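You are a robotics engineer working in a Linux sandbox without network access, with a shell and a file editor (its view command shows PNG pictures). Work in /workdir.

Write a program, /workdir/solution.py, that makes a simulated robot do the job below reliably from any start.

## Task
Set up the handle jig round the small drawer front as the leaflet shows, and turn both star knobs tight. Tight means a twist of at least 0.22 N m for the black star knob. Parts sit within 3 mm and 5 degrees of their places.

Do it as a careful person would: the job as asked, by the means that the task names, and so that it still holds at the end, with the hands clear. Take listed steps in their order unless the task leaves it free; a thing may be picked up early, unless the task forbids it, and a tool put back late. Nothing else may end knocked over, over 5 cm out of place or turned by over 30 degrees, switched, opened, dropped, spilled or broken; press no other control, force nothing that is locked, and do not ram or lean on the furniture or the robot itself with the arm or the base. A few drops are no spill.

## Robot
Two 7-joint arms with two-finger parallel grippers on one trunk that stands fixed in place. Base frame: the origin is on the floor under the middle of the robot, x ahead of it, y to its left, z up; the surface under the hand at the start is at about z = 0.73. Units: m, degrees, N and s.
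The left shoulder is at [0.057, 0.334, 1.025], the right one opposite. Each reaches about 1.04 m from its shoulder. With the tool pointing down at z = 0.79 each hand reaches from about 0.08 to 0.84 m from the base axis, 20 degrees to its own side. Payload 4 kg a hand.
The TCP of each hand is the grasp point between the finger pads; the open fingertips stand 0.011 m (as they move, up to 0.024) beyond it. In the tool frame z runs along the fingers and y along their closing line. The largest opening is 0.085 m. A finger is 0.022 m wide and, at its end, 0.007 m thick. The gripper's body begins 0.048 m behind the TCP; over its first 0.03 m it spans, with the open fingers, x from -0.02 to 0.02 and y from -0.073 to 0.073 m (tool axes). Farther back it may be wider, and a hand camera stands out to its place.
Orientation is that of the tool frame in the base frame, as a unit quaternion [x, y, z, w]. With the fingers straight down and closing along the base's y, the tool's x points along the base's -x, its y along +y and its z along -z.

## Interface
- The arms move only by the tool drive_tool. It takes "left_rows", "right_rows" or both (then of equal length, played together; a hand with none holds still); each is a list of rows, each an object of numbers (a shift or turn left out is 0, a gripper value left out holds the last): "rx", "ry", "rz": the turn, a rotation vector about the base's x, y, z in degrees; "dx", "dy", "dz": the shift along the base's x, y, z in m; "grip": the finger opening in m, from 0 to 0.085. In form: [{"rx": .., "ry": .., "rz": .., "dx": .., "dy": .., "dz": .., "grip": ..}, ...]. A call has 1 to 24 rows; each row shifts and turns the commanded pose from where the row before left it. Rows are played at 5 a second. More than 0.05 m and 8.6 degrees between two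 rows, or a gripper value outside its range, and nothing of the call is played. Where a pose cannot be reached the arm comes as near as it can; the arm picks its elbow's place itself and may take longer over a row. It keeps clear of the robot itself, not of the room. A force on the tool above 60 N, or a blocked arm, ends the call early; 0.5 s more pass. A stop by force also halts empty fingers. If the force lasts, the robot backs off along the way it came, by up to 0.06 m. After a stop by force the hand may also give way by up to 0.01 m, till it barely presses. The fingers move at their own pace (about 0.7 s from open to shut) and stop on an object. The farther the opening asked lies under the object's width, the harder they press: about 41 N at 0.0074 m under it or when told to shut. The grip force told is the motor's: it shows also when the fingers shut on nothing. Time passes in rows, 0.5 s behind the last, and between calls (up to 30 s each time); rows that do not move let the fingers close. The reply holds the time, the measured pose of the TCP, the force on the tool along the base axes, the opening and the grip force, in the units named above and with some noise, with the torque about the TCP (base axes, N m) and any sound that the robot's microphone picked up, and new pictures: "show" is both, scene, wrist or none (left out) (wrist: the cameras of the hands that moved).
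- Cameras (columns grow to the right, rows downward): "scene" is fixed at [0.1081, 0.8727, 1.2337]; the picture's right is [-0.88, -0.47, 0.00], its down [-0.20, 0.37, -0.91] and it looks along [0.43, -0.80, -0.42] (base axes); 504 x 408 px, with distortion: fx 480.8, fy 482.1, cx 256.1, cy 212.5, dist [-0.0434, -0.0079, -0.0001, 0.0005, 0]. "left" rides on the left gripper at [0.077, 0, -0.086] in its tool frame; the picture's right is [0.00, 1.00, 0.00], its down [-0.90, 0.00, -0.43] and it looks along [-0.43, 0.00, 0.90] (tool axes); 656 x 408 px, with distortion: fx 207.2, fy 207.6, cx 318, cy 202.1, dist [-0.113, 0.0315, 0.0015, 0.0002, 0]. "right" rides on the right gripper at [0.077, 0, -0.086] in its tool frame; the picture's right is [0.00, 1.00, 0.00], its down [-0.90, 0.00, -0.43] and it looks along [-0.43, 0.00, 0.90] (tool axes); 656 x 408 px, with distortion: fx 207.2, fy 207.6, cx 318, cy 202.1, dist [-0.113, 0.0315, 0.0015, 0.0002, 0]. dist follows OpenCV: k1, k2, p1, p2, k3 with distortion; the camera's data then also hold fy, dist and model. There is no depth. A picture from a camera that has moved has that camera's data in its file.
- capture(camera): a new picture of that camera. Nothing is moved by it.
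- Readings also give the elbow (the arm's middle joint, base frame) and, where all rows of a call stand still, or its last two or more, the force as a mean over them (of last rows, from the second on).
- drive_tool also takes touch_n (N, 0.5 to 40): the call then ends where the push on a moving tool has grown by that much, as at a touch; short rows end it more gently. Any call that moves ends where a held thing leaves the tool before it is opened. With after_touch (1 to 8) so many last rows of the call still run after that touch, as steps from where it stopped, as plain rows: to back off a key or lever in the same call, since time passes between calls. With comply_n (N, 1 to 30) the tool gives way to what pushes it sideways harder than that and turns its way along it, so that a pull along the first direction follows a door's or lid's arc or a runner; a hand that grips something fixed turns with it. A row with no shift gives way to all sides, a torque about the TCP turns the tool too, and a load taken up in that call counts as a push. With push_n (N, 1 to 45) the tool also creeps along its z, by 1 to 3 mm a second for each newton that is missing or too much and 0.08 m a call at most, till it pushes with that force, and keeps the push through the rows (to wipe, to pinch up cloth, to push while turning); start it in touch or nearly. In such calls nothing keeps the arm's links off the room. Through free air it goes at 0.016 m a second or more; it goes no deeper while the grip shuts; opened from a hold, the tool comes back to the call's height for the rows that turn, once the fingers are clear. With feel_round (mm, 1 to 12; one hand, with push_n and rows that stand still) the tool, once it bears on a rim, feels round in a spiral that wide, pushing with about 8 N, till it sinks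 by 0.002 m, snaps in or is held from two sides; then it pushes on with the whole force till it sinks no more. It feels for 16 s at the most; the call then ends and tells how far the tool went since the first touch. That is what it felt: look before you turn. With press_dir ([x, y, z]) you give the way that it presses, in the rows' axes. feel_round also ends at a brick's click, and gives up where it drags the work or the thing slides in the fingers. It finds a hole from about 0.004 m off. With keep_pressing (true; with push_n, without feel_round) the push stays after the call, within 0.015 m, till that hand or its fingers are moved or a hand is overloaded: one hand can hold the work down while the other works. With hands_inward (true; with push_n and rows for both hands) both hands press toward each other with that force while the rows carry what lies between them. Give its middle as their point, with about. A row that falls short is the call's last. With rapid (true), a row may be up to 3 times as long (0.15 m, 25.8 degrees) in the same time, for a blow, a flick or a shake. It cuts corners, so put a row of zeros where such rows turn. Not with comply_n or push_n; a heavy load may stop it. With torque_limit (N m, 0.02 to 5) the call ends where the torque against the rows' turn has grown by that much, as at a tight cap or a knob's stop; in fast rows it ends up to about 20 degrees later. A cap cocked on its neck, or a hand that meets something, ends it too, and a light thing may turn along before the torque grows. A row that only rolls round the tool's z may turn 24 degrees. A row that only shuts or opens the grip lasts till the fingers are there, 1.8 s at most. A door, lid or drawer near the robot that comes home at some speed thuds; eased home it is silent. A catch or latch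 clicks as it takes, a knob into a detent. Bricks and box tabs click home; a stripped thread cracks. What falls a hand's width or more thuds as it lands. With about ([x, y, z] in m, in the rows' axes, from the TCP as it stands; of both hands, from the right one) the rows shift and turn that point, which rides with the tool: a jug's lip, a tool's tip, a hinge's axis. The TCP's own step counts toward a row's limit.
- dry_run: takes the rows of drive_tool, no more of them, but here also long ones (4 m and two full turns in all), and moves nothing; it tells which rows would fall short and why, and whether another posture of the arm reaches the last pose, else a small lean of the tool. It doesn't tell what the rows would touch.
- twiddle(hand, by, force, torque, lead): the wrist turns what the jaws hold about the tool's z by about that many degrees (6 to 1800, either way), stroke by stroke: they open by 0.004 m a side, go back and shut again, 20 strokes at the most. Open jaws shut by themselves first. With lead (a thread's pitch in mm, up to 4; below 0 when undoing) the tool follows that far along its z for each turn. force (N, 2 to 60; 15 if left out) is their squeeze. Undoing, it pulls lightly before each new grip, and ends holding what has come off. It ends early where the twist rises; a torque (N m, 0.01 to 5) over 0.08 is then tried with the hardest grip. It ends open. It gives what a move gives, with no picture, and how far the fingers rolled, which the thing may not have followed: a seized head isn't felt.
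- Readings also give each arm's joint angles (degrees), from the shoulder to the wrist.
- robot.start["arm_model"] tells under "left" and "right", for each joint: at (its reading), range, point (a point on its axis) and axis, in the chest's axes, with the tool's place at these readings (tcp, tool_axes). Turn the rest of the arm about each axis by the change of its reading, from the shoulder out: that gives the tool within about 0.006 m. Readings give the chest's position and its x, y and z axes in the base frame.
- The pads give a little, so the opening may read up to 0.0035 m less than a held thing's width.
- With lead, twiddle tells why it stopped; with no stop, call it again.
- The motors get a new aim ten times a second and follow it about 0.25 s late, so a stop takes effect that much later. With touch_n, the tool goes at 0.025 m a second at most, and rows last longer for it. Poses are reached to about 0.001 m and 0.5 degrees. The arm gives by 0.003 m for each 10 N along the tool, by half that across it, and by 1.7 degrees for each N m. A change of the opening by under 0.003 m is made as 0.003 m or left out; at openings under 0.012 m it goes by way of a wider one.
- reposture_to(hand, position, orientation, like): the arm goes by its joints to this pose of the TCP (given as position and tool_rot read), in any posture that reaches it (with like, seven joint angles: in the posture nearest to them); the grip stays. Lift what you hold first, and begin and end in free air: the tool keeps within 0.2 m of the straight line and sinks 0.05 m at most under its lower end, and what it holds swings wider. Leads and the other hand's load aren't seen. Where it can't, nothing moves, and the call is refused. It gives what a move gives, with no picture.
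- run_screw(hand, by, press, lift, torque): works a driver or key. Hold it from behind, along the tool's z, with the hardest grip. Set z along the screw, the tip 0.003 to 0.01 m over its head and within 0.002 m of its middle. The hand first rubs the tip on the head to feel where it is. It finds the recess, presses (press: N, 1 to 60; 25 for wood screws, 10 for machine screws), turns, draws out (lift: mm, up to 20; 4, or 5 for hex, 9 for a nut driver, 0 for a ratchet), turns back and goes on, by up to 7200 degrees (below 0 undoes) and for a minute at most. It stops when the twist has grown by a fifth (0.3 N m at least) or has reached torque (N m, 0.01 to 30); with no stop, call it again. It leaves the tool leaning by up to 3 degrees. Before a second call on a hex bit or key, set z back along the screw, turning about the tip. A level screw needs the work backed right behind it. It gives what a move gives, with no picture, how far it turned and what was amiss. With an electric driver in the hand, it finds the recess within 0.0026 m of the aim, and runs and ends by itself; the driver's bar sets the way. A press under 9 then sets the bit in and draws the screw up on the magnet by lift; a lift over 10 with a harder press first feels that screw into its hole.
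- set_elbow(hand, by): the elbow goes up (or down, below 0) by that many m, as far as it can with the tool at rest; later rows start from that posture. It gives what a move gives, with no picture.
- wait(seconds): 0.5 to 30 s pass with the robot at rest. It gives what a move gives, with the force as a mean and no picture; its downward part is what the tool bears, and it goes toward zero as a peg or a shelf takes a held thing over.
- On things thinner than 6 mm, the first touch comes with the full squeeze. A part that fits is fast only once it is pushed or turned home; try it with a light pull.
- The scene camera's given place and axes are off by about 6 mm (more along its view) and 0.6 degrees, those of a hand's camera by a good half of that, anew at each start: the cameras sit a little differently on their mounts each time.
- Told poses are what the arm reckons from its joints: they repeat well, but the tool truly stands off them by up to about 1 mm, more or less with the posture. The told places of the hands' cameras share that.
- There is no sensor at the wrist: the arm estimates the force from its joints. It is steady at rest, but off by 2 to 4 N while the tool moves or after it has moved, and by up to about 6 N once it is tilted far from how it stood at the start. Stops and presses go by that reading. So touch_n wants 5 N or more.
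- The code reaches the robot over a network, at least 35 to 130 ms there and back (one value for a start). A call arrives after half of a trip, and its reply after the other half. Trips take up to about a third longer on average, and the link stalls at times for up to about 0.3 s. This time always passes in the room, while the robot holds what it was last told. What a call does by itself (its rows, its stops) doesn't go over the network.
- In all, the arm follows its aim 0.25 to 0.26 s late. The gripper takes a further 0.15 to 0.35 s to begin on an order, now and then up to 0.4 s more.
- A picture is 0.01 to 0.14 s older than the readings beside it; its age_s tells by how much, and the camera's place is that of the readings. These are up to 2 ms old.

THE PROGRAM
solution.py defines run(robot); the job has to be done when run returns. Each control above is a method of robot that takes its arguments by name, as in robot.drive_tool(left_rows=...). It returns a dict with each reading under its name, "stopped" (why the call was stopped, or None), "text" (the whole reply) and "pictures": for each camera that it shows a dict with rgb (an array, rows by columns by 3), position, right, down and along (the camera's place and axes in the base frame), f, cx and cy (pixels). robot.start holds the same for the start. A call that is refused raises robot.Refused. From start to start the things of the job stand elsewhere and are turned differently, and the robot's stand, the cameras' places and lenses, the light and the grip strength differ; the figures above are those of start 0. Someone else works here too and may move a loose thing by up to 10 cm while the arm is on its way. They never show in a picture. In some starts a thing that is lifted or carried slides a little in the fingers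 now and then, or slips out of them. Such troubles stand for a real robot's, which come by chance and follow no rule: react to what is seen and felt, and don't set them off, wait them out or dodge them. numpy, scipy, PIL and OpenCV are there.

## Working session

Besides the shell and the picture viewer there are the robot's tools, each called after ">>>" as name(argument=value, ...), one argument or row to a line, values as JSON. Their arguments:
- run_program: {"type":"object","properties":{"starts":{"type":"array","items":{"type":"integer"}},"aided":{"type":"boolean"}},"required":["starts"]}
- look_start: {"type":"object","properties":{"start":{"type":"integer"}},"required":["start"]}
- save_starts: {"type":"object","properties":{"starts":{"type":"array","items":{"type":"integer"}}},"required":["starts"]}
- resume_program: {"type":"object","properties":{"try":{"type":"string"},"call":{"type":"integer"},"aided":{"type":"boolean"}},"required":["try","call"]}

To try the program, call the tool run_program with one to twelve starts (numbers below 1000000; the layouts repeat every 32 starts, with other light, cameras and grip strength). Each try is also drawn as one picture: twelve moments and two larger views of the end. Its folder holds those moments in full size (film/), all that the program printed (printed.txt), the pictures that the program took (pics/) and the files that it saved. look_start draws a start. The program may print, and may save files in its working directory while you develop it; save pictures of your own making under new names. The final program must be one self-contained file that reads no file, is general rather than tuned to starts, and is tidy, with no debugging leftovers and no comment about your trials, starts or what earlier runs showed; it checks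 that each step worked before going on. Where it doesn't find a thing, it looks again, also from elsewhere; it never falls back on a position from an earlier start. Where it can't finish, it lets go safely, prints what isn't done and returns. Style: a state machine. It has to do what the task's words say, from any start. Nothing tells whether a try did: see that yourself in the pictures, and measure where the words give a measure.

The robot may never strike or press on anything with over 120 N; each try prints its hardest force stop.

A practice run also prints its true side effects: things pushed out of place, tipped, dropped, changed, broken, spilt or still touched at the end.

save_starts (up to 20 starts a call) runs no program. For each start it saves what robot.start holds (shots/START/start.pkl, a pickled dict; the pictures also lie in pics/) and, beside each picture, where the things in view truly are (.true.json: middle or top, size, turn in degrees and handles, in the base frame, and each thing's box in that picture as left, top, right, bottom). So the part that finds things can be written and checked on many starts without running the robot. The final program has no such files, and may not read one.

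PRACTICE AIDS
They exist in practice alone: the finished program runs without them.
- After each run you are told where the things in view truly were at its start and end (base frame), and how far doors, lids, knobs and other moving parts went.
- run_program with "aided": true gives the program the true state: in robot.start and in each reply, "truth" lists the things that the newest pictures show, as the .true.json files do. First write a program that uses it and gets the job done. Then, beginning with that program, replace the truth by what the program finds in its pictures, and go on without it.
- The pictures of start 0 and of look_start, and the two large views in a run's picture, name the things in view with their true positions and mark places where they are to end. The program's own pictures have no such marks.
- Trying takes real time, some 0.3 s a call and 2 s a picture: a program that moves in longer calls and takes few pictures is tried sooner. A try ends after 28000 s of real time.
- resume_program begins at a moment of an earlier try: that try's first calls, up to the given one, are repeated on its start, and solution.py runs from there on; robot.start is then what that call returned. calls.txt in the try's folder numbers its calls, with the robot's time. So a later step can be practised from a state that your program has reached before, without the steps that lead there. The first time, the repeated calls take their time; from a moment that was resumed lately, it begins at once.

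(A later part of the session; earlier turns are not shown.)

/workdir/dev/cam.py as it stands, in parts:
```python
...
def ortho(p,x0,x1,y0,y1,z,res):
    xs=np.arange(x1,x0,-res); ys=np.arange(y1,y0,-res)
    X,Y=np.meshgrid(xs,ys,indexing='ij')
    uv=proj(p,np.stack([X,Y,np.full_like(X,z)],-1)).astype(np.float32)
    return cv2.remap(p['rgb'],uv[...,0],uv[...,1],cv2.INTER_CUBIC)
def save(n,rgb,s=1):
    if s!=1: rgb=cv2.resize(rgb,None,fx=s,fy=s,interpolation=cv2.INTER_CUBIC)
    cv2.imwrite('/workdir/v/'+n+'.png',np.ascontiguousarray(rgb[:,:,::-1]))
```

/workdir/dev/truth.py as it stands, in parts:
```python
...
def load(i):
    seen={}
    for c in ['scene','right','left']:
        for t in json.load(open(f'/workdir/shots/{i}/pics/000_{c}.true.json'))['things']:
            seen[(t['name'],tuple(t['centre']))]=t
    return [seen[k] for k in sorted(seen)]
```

>>> run_program(
  starts=[0],
  aided=true,
)

```text
start 0: the program ran to its end; ended at 50 s after 52 calls; force stops 0; side effects: none; picture: runs/005_start0/film.png
truly, at the start (base frame, m): brass dog middle [0.433, 0.217, 0.747], turned 97.0 degrees; brass dog middle [0.355, 0.353, 0.747], turned -34.0 degrees; brass dog middle [0.746, 0.406, 0.747], turned -141.0 degrees; brass dog middle [0.434, 0.057, 0.747], turned -116.0 degrees; silver drill bush middle [0.456, 0.318, 0.741], turned 78.0 degrees; silver drill bush middle [0.455, 0.179, 0.741], turned 7.0 degrees; black drill bush middle [0.431, 0.27, 0.741], turned -174.0 degrees; small drawer front middle [0.46, -0.165, 0.739], turned -166.0 degrees; dowelled fence middle [0.603, -0.21, 0.749], turned -90.0 degrees; red guide bar middle [0.725, 0.06, 0.746], turned -90.0 degrees; spacer block middle [0.806, -0.317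, 0.739], turned 66.0 degrees; thick washer middle [0.735, 0.355, 0.766], turned -90.0 degrees; spacer block middle [0.751, -0.136, 0.739], turned -57.0 degrees; thick washer middle [0.735, 0.295, 0.766], turned -90.0 degrees; black star knob middle [0.681, -0.138, 0.74], turned 97.0 degrees; black star knob middle [0.802, -0.254, 0.74], turned 76.0 degrees
truly, at the end (base frame, m): brass dog middle [0.433, 0.217, 0.747], turned 97.0 degrees; brass dog middle [0.355, 0.353, 0.747], turned -34.0 degrees; brass dog middle [0.746, 0.406, 0.747], turned -141.0 degrees; brass dog middle [0.434, 0.057, 0.747], turned -116.0 degrees; silver drill bush middle [0.456, 0.318, 0.741], turned 78.0 degrees; silver drill bush middle [0.455, 0.179, 0.741], turned 7.0 degrees; black drill bush middle [0.431, 0.27, 0.741], turned -174.0 degrees; small drawer front middle [0.46, -0.165, 0.739], turned -166.0 degrees; dowelled fence middle [0.603, -0.21, 0.749], turned -90.0 degrees; red guide bar middle [0.725, 0.06, 0.746], turned -90.0 degrees; spacer block middle [0.806, -0.317, 0.739], turned 66.0 degrees; thick washer middle [0.735, 0.355, 0.766], turned -90.0 degrees; spacer block middle [0.751, -0.136, 0.739], turned -57.0 degrees; thick washer middle [0.735, 0.295, 0.766], turned -90.0 degrees; black star knob middle [0.681, -0.138, 0.74], turned 97.0 degrees; black star knob middle [0.802, -0.254, 0.74], turned 76.0 degrees
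t hand would fall short': 'row 1 (row 1: joint 4 at its end (1 is at the shoulder); short by 0.156 m and 0.0 degrees; no clear posture reaches the last pose from here)', 'truth': [{'name': 'brass dog', 'centre': [0.433, 0.217, 0.747], 'size': [0.02, 0.02, 0.034], 'yaw': 97.0, 'tilt': 0, 'foot_top_z': [0.73, 0.763]}, {'name': 'brass dog', 'centre': [0.355, 0.353, 0.747], 'size': [0.02, 0.02, 0.034], 'yaw': -34.0, 'tilt': 0, 'foot_top_z': [0.73, 0.763]}, {'name': 'brass dog', 'centre': [0.746, 0.406, 0.747], 'size': [0.02, 0.02, 0.034], 'yaw': -141.0, 'tilt': 0, 'foot_top_z': [0.73, 0.763]}, {'name': 'brass dog', 'centre': [0.434, 0.057, 0.747], 'size': [0.02, 0.02, 0.034], 'yaw': -116.0, 'tilt': 0, 'foot_top_z': [0.73, 0.763]}, {'name': 'silver drill bush', 'centre': [0.456, 0.318, 0.741], 'size': [0.021, 0.02, 0.023], 'yaw': 78.0, 'tilt': 0, 'foot_top_z': [0.73, 0.753]}, {'name': 'silver drill bush', 'centre': [0.455, 0.179, 0.741], 'size': [0.021, 0.02, 0.023], 'yaw': 7.0, 'tilt': 0, 'foot_top_z': [0.73, 0.753]}, {'name': 'black drill bush', 'centre': [0.431, 0.27, 0.741], 'size': [0.021, 0.02, 0.023], 'yaw': -174.0, 'tilt': 0, 'foot_top_z': [0.73, 0.753]}, {'name': 'small drawer front', 'centre': [0.46, -0.165, 0.739], 'size': [0.17, 0.056, 0.018], 'yaw': -166.0, 'tilt': 0, 'foot_top_z': [0.73, 0.748]}, {'name': 'dowelled fence', 'centre': [0.603, -0.21, 0.749], 'size': [0.14, 0.02, 0.031], 'yaw': -90.0, 'tilt': 0, 'foot_top_z': [0.734, 0.765]}, {'name': 'red guide bar', 'centre': [0.725, 0.06, 0.746], 'size': [0.29, 0.04, 0.012], 'yaw': -90.0, 'tilt': 0, 'foot_top_z': [0.74, 0.752]}, {'name': 'spacer block', 'centre': [0.806, -0.317, 0.739], 'size': [0.032, 0.032, 0.019], 'yaw': 66.0, 'tilt': 0, 'foot_top_z': [0.73, 0.749]}, {'name': 'thick washer', 'centre': [0.735,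 0.355, 0.766], 'size': [0.024, 0.023, 0.004], 'yaw': -90.0, 'tilt': 0, 'foot_top_z': [0.764, 0.768]}, {'name': 'spacer block', 'centre': [0.751, -0.136, 0.739], 'size': [0.032, 0.032, 0.019], 'yaw': -57.0, 'tilt': 0, 'foot_top_z': [0.73, 0.749]}, {'name': 'thick washer', 'centre': [0.735, 0.295, 0.766], 'size': [0.024, 0.023, 0.004], 'yaw': -90.0, 'tilt': 0, 'foot_top_z': [0.764, 0.768]}, {'name': 'black star knob', 'centre': [0.681, -0.138, 0.74], 'size': [0.04, 0.038, 0.021], 'yaw': 97.0, 'tilt': 0, 'foot_top_z': [0.73, 0.751]}, {'name': 'black star knob', 'centre': [0.802, -0.254, 0.74], 'size': [0.04, 0.038, 0.021], 'yaw': 76.0, 'tilt': 0, 'foot_top_z': [0.73, 0.751]}], 'pictures': {}}
```

```bash
cd /workdir && ls runs/005_start0; cut -c1-600 runs/005_start0/printed.txt | grep -v -e _position -e _rot -e contact -e moment; python3 - <<'E'
import sys,glob; sys.path.insert(0,'/workdir/dev')
from cam import *
L=pickle.load(open('/workdir/runs/005_start0/log.pkl','rb'))
ims=[l['pic']['rgb'] for l in L]
save('o',np.vstack([np.hstack(ims[i*3:i*3+3]) for i in range(4)]))
save('o2',np.vstack([np.hstack(ims[i*3:i*3+3]) for i in range(4,8)]))
E
```

```text
calls.txt
film
film.png
log.pkl
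pics
printed.txt
solution.py
dict_keys(['stopped', 'text', 'taken', 'truth', 'pictures']) taken
0 [18.1, 57.1, -35.9, 53.6, 30.3, 77.2, 133.0] [340.0, -50.0]
0 [21.8, 64.3, -34.3, 46.1, 31.5, 76.5, 133.6] [340.0, -50.0]
0 [10.6, 56.8, -35.1, 67.2, 32.0, 65.1, 133.7] [360.0, -50.0]
45 [18.2, 60.2, -44.3, 55.7, 38.5, 76.5, 170.6] [360.0, -10.0]
short right [0.58 0.   0.86] [0.579 0.016 0.86 ]
90 [10.9, 83.6, -104.7, 57.9, 92.5, 105.9, 175.5] [350.0, 0.0]
short right [0.58 0.04 0.86] [0.58  0.016 0.86 ]
135 [10.9, 83.6, -104.6, 57.8, 92.5, 105.9, 175.5] [350.0, 0.0]
short right [0.58 0.04 0.86] [0.58  0.016 0.86 ]
180 [10.9, 83.6, -104.6, 57.8, 92.5, 105.9, 175.5] [350.0, 0.0]
short right [ 0.6  -0.1   0.86] [0.58  0.014 0.859]
STOP stopped in row 9 (right hand): the arm was blocked (upper arm on something outside); the commanded pose is now the measured one
short right [ 0.6  -0.21  0.8 ] [ 0.589 -0.167  0.804]
STOP stopped in row 3 (right hand): the arm was blocked (upper arm on something outside); the commanded pose is now the measured one
short right [ 0.6  -0.21  0.82] [ 0.577 -0.146  0.801]
STOP stopped in row 5 (right hand): the arm was blocked (upper arm on something outside); the commanded pose is now the measured one
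short right [ 0.48  -0.165  0.82 ] [ 0.509 -0.133  0.809]
STOP stopped in row 7 (right hand): the arm was blocked; the commanded pose is now the measured one
short right [ 0.4 -0.4  1. ] [ 0.578 -0.196  0.899]
0 [-21.9, 46.5, -51.1, 111.5, 50.1, 47.6, 122.4] [70.0, -360.0]
0 [1.6, 38.9, -36.8, 138.5, 118.6, 40.4, 37.6] [200.0, -230.0]
0 [-16.8, 38.4, -36.1, 144.3, 136.6, 38.0, 37.1] [170.0, -250.0]
0 [15.0, 66.5, 45.4, 47.6, 138.2, -78.0, 17.3] [170.0, -200.0]
0 [25.1, 50.7, 41.4, 94.1, 106.6, -29.6, 58.1] [170.0, -230.0]
0 [42.5, 56.0, 54.5, 80.9, 133.1, -67.1, 18.0] [180.0, -200.0]
0 [54.2, 45.3, 51.7, 113.9, 93.9, -23.6, 57.7] [190.0, -230.0]
0 [30.7, 70.9, 55.4, 35.4, 129.2, -87.6, -2.0] [180.0, -170.0]
0 [50.6, 57.3, 58.3, 70.2, 132.2, -76.1, 4.7] [190.0, -190.0]
-45 [46.0, 53.8, 49.1, 70.9, 140.5, -72.3, 47.6] [150.0, -230.0]
-90 [41.9, 50.9, 38.9, 70.8, 148.7, -68.7, 87.3] [100.0, -280.0]
{'stopped': None, 'text': 'left hand would fall short: row 1 (row 1: joint 4 at its end (1 is at the shoulder); short by 0.156 m and 0.0 degrees; no clear posture reaches the last pose from here)', 'left hand would fall short': 'row 1 (row 1: joint 4 at its end (1 is at the shoulder); short by 0.156 m and 0.0 degrees; no clear posture reaches the last pose from here)', 'truth': [{'name': 'brass dog', 'centre': [0.433, 0.217, 0.747], 'size': [0.02, 0.02, 0.034], 'yaw': 97.0, 'tilt': 0, 'foot_top_z': [0.73, 0.763]}, {'name': 'brass dog', 'centre': [0.355, 0.353, 0.747], 'size': [0.02, 0.02, 0.03
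```

View /workdir/v/o.png

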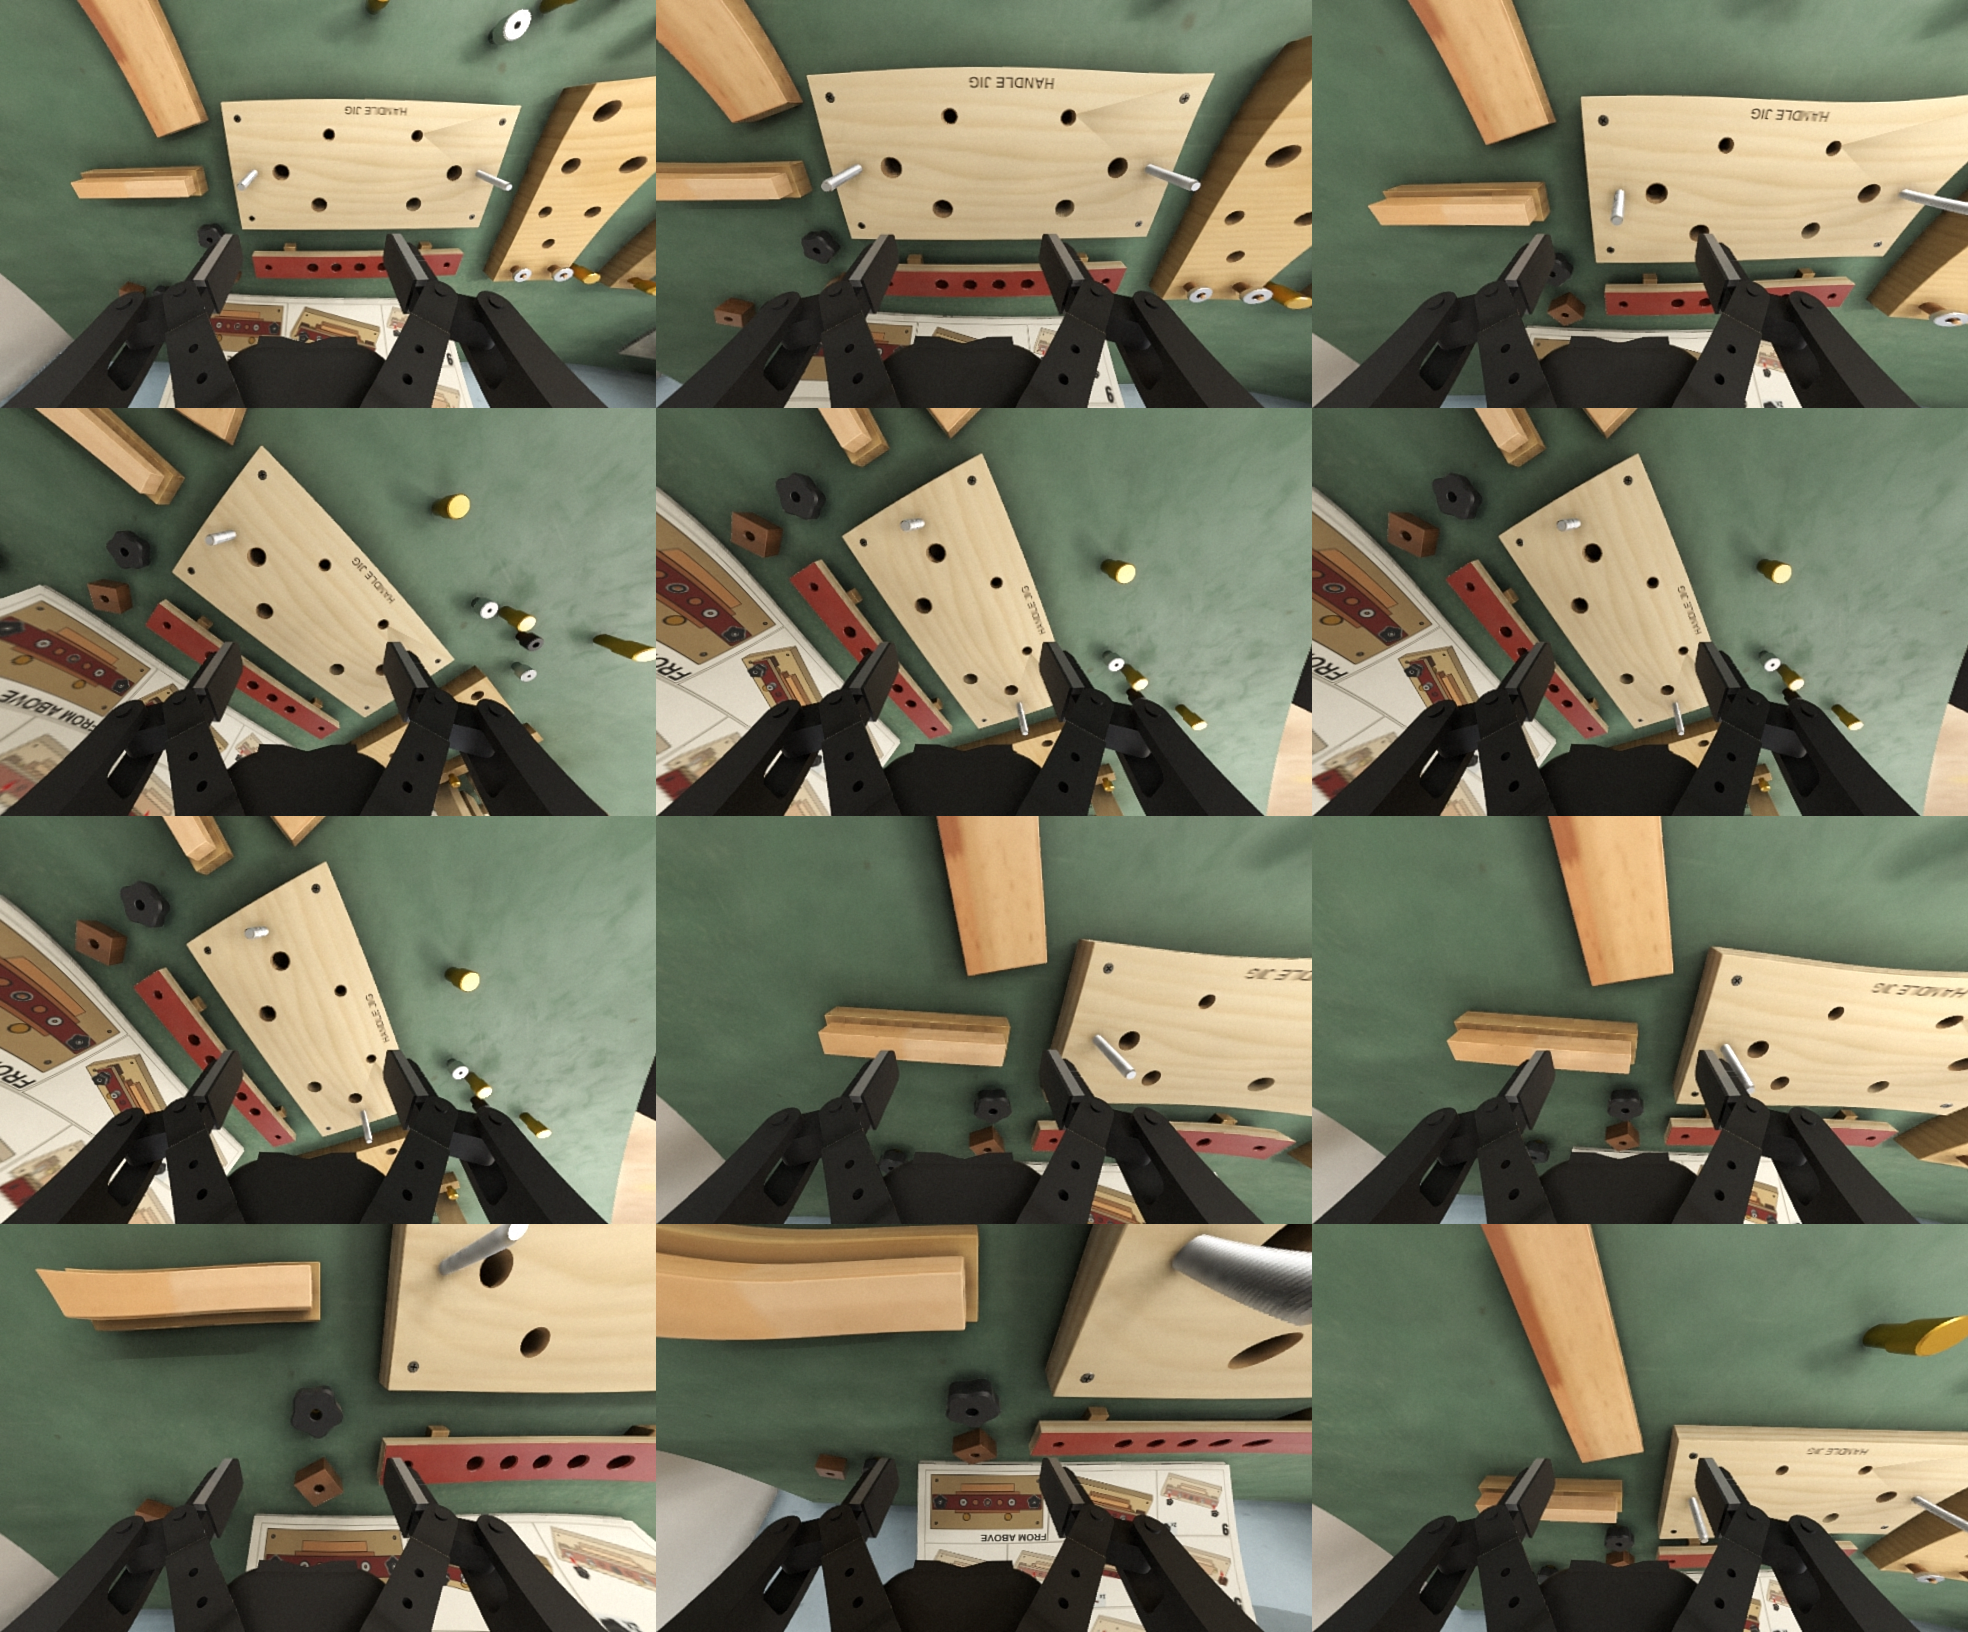

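View /workdir/v/o2.png

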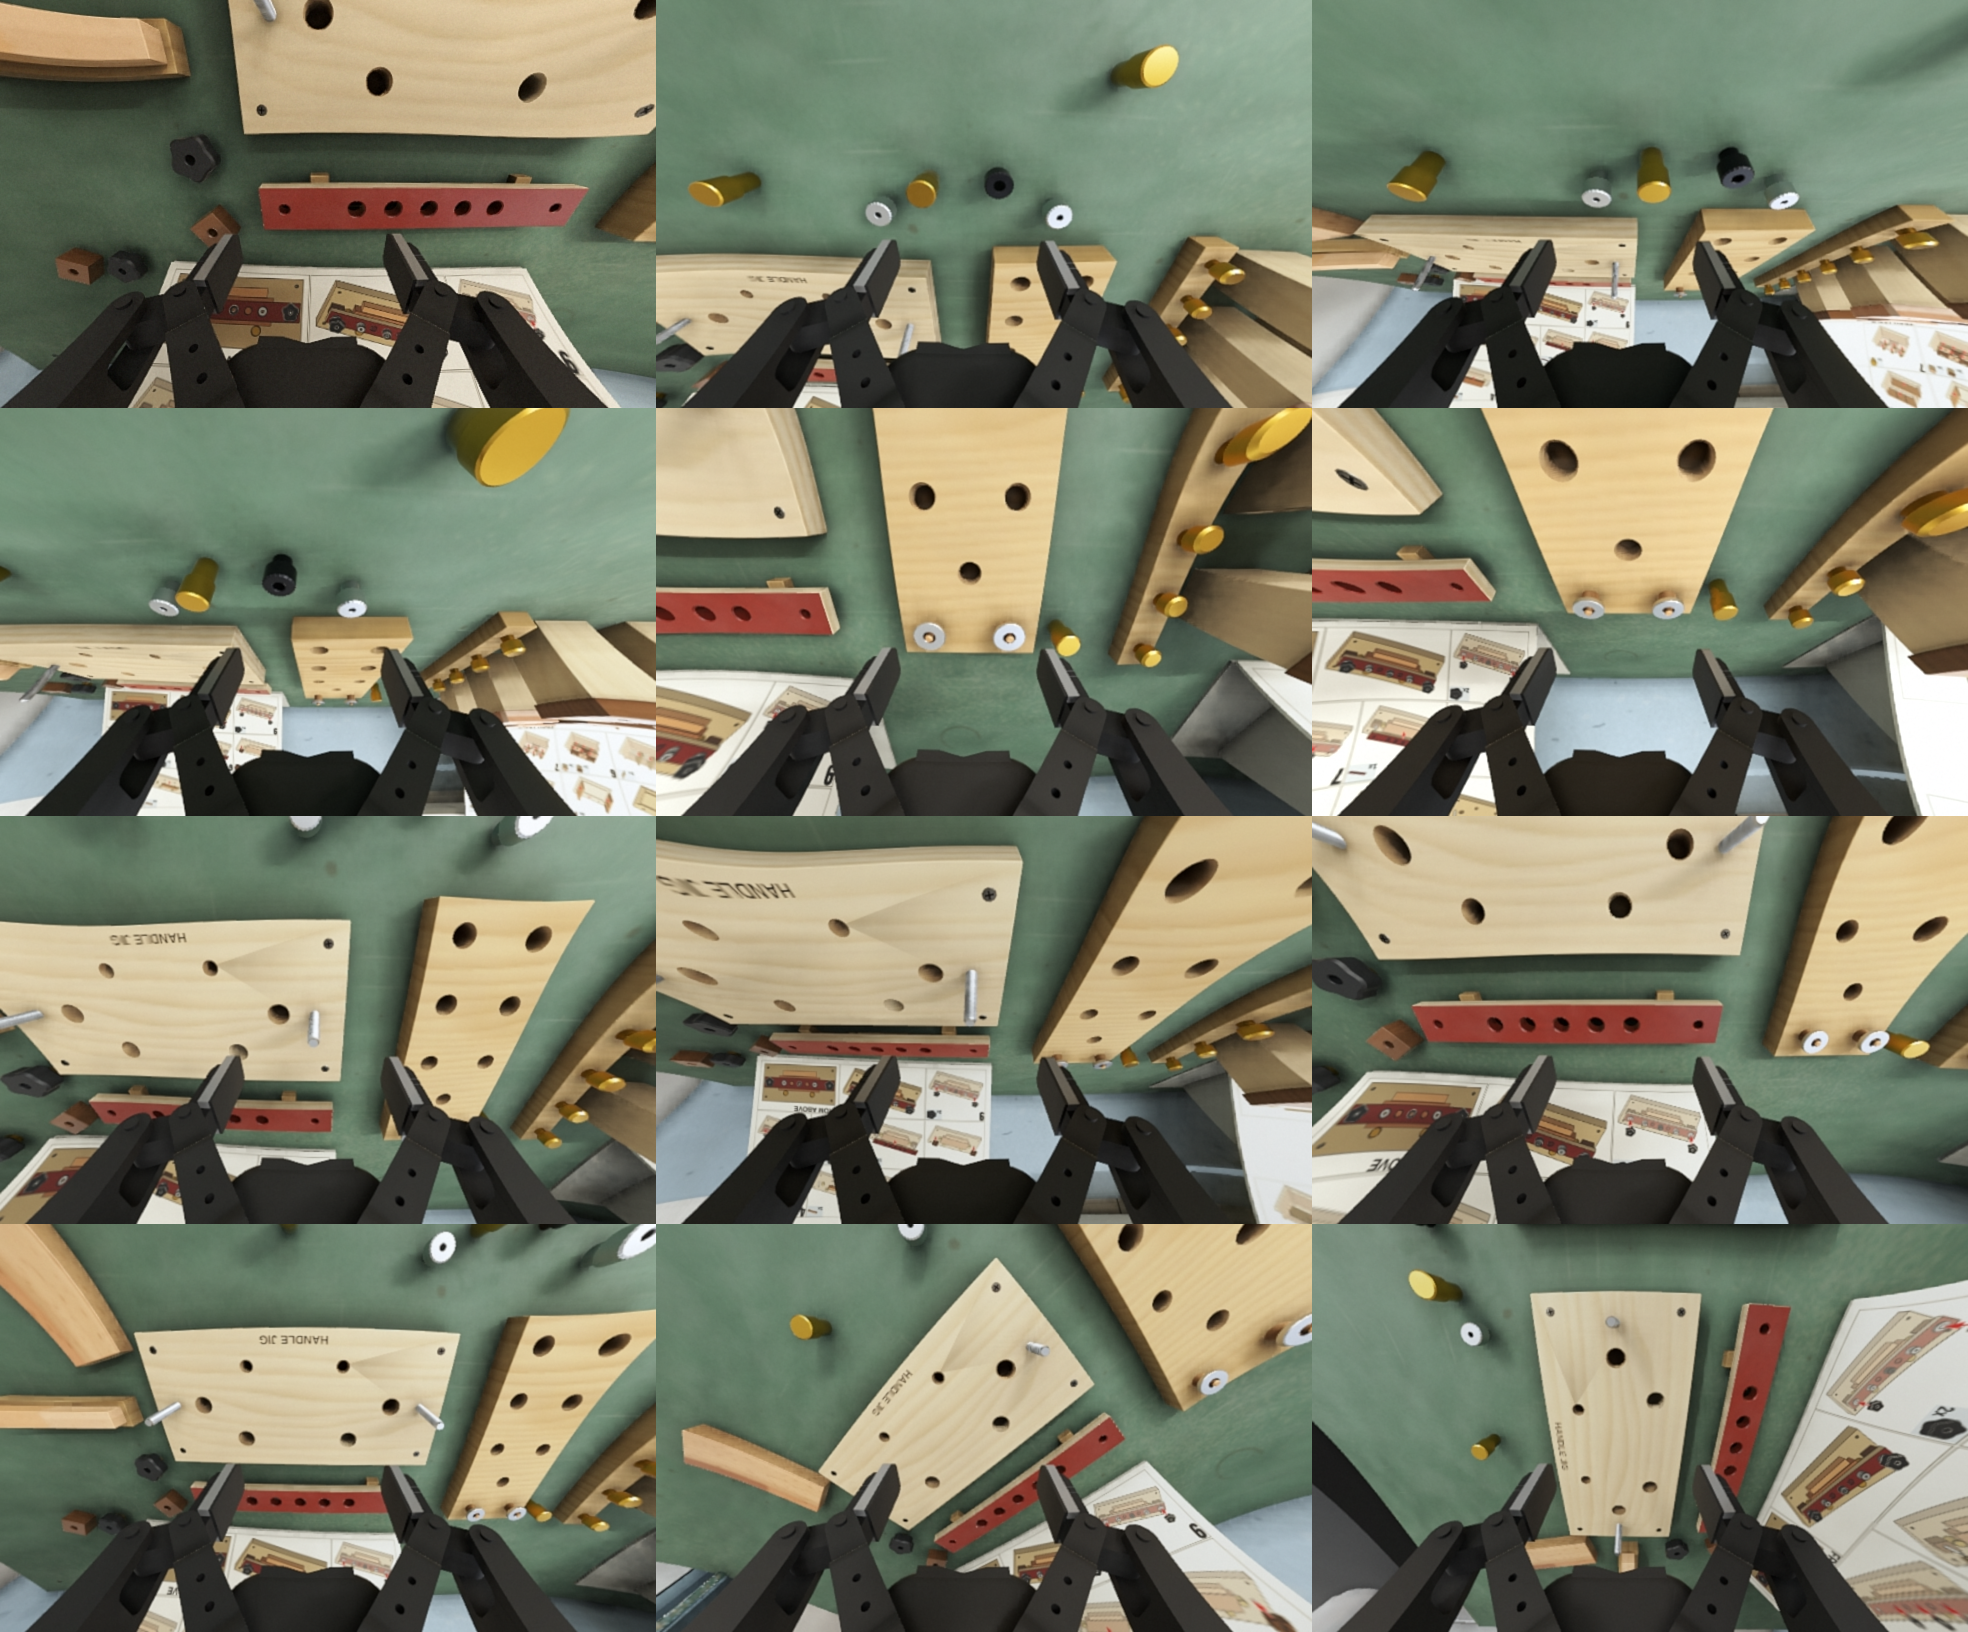

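```bash
cd /workdir && python3 - <<'E'
import sys,glob; sys.path.insert(0,'/workdir/dev')
from cam import *
L=pickle.load(open('/workdir/runs/005_start0/log.pkl','rb'))
ims=[l['pic']['rgb'] for l in L]
a=[ims[14][130:220,230:490],ims[15][130:220,150:410],ims[17][160:250,230:490],ims[16][190:280,230:490],ims[10][130:220,190:450],ims[11][140:230,200:460]]
save('o',np.vstack([np.hstack(a[i*2:i*2+2]) for i in range(3)]),3.8)
save('o2',np.vstack([ortho(L[1]['pic'],0.51,0.69,-0.11,0.23,0.752,0.0002),ortho(L[21]['pic'],0.51,0.69,-0.11,0.23,0.752,0.0002)]))
E
```

```text
(no output)
```

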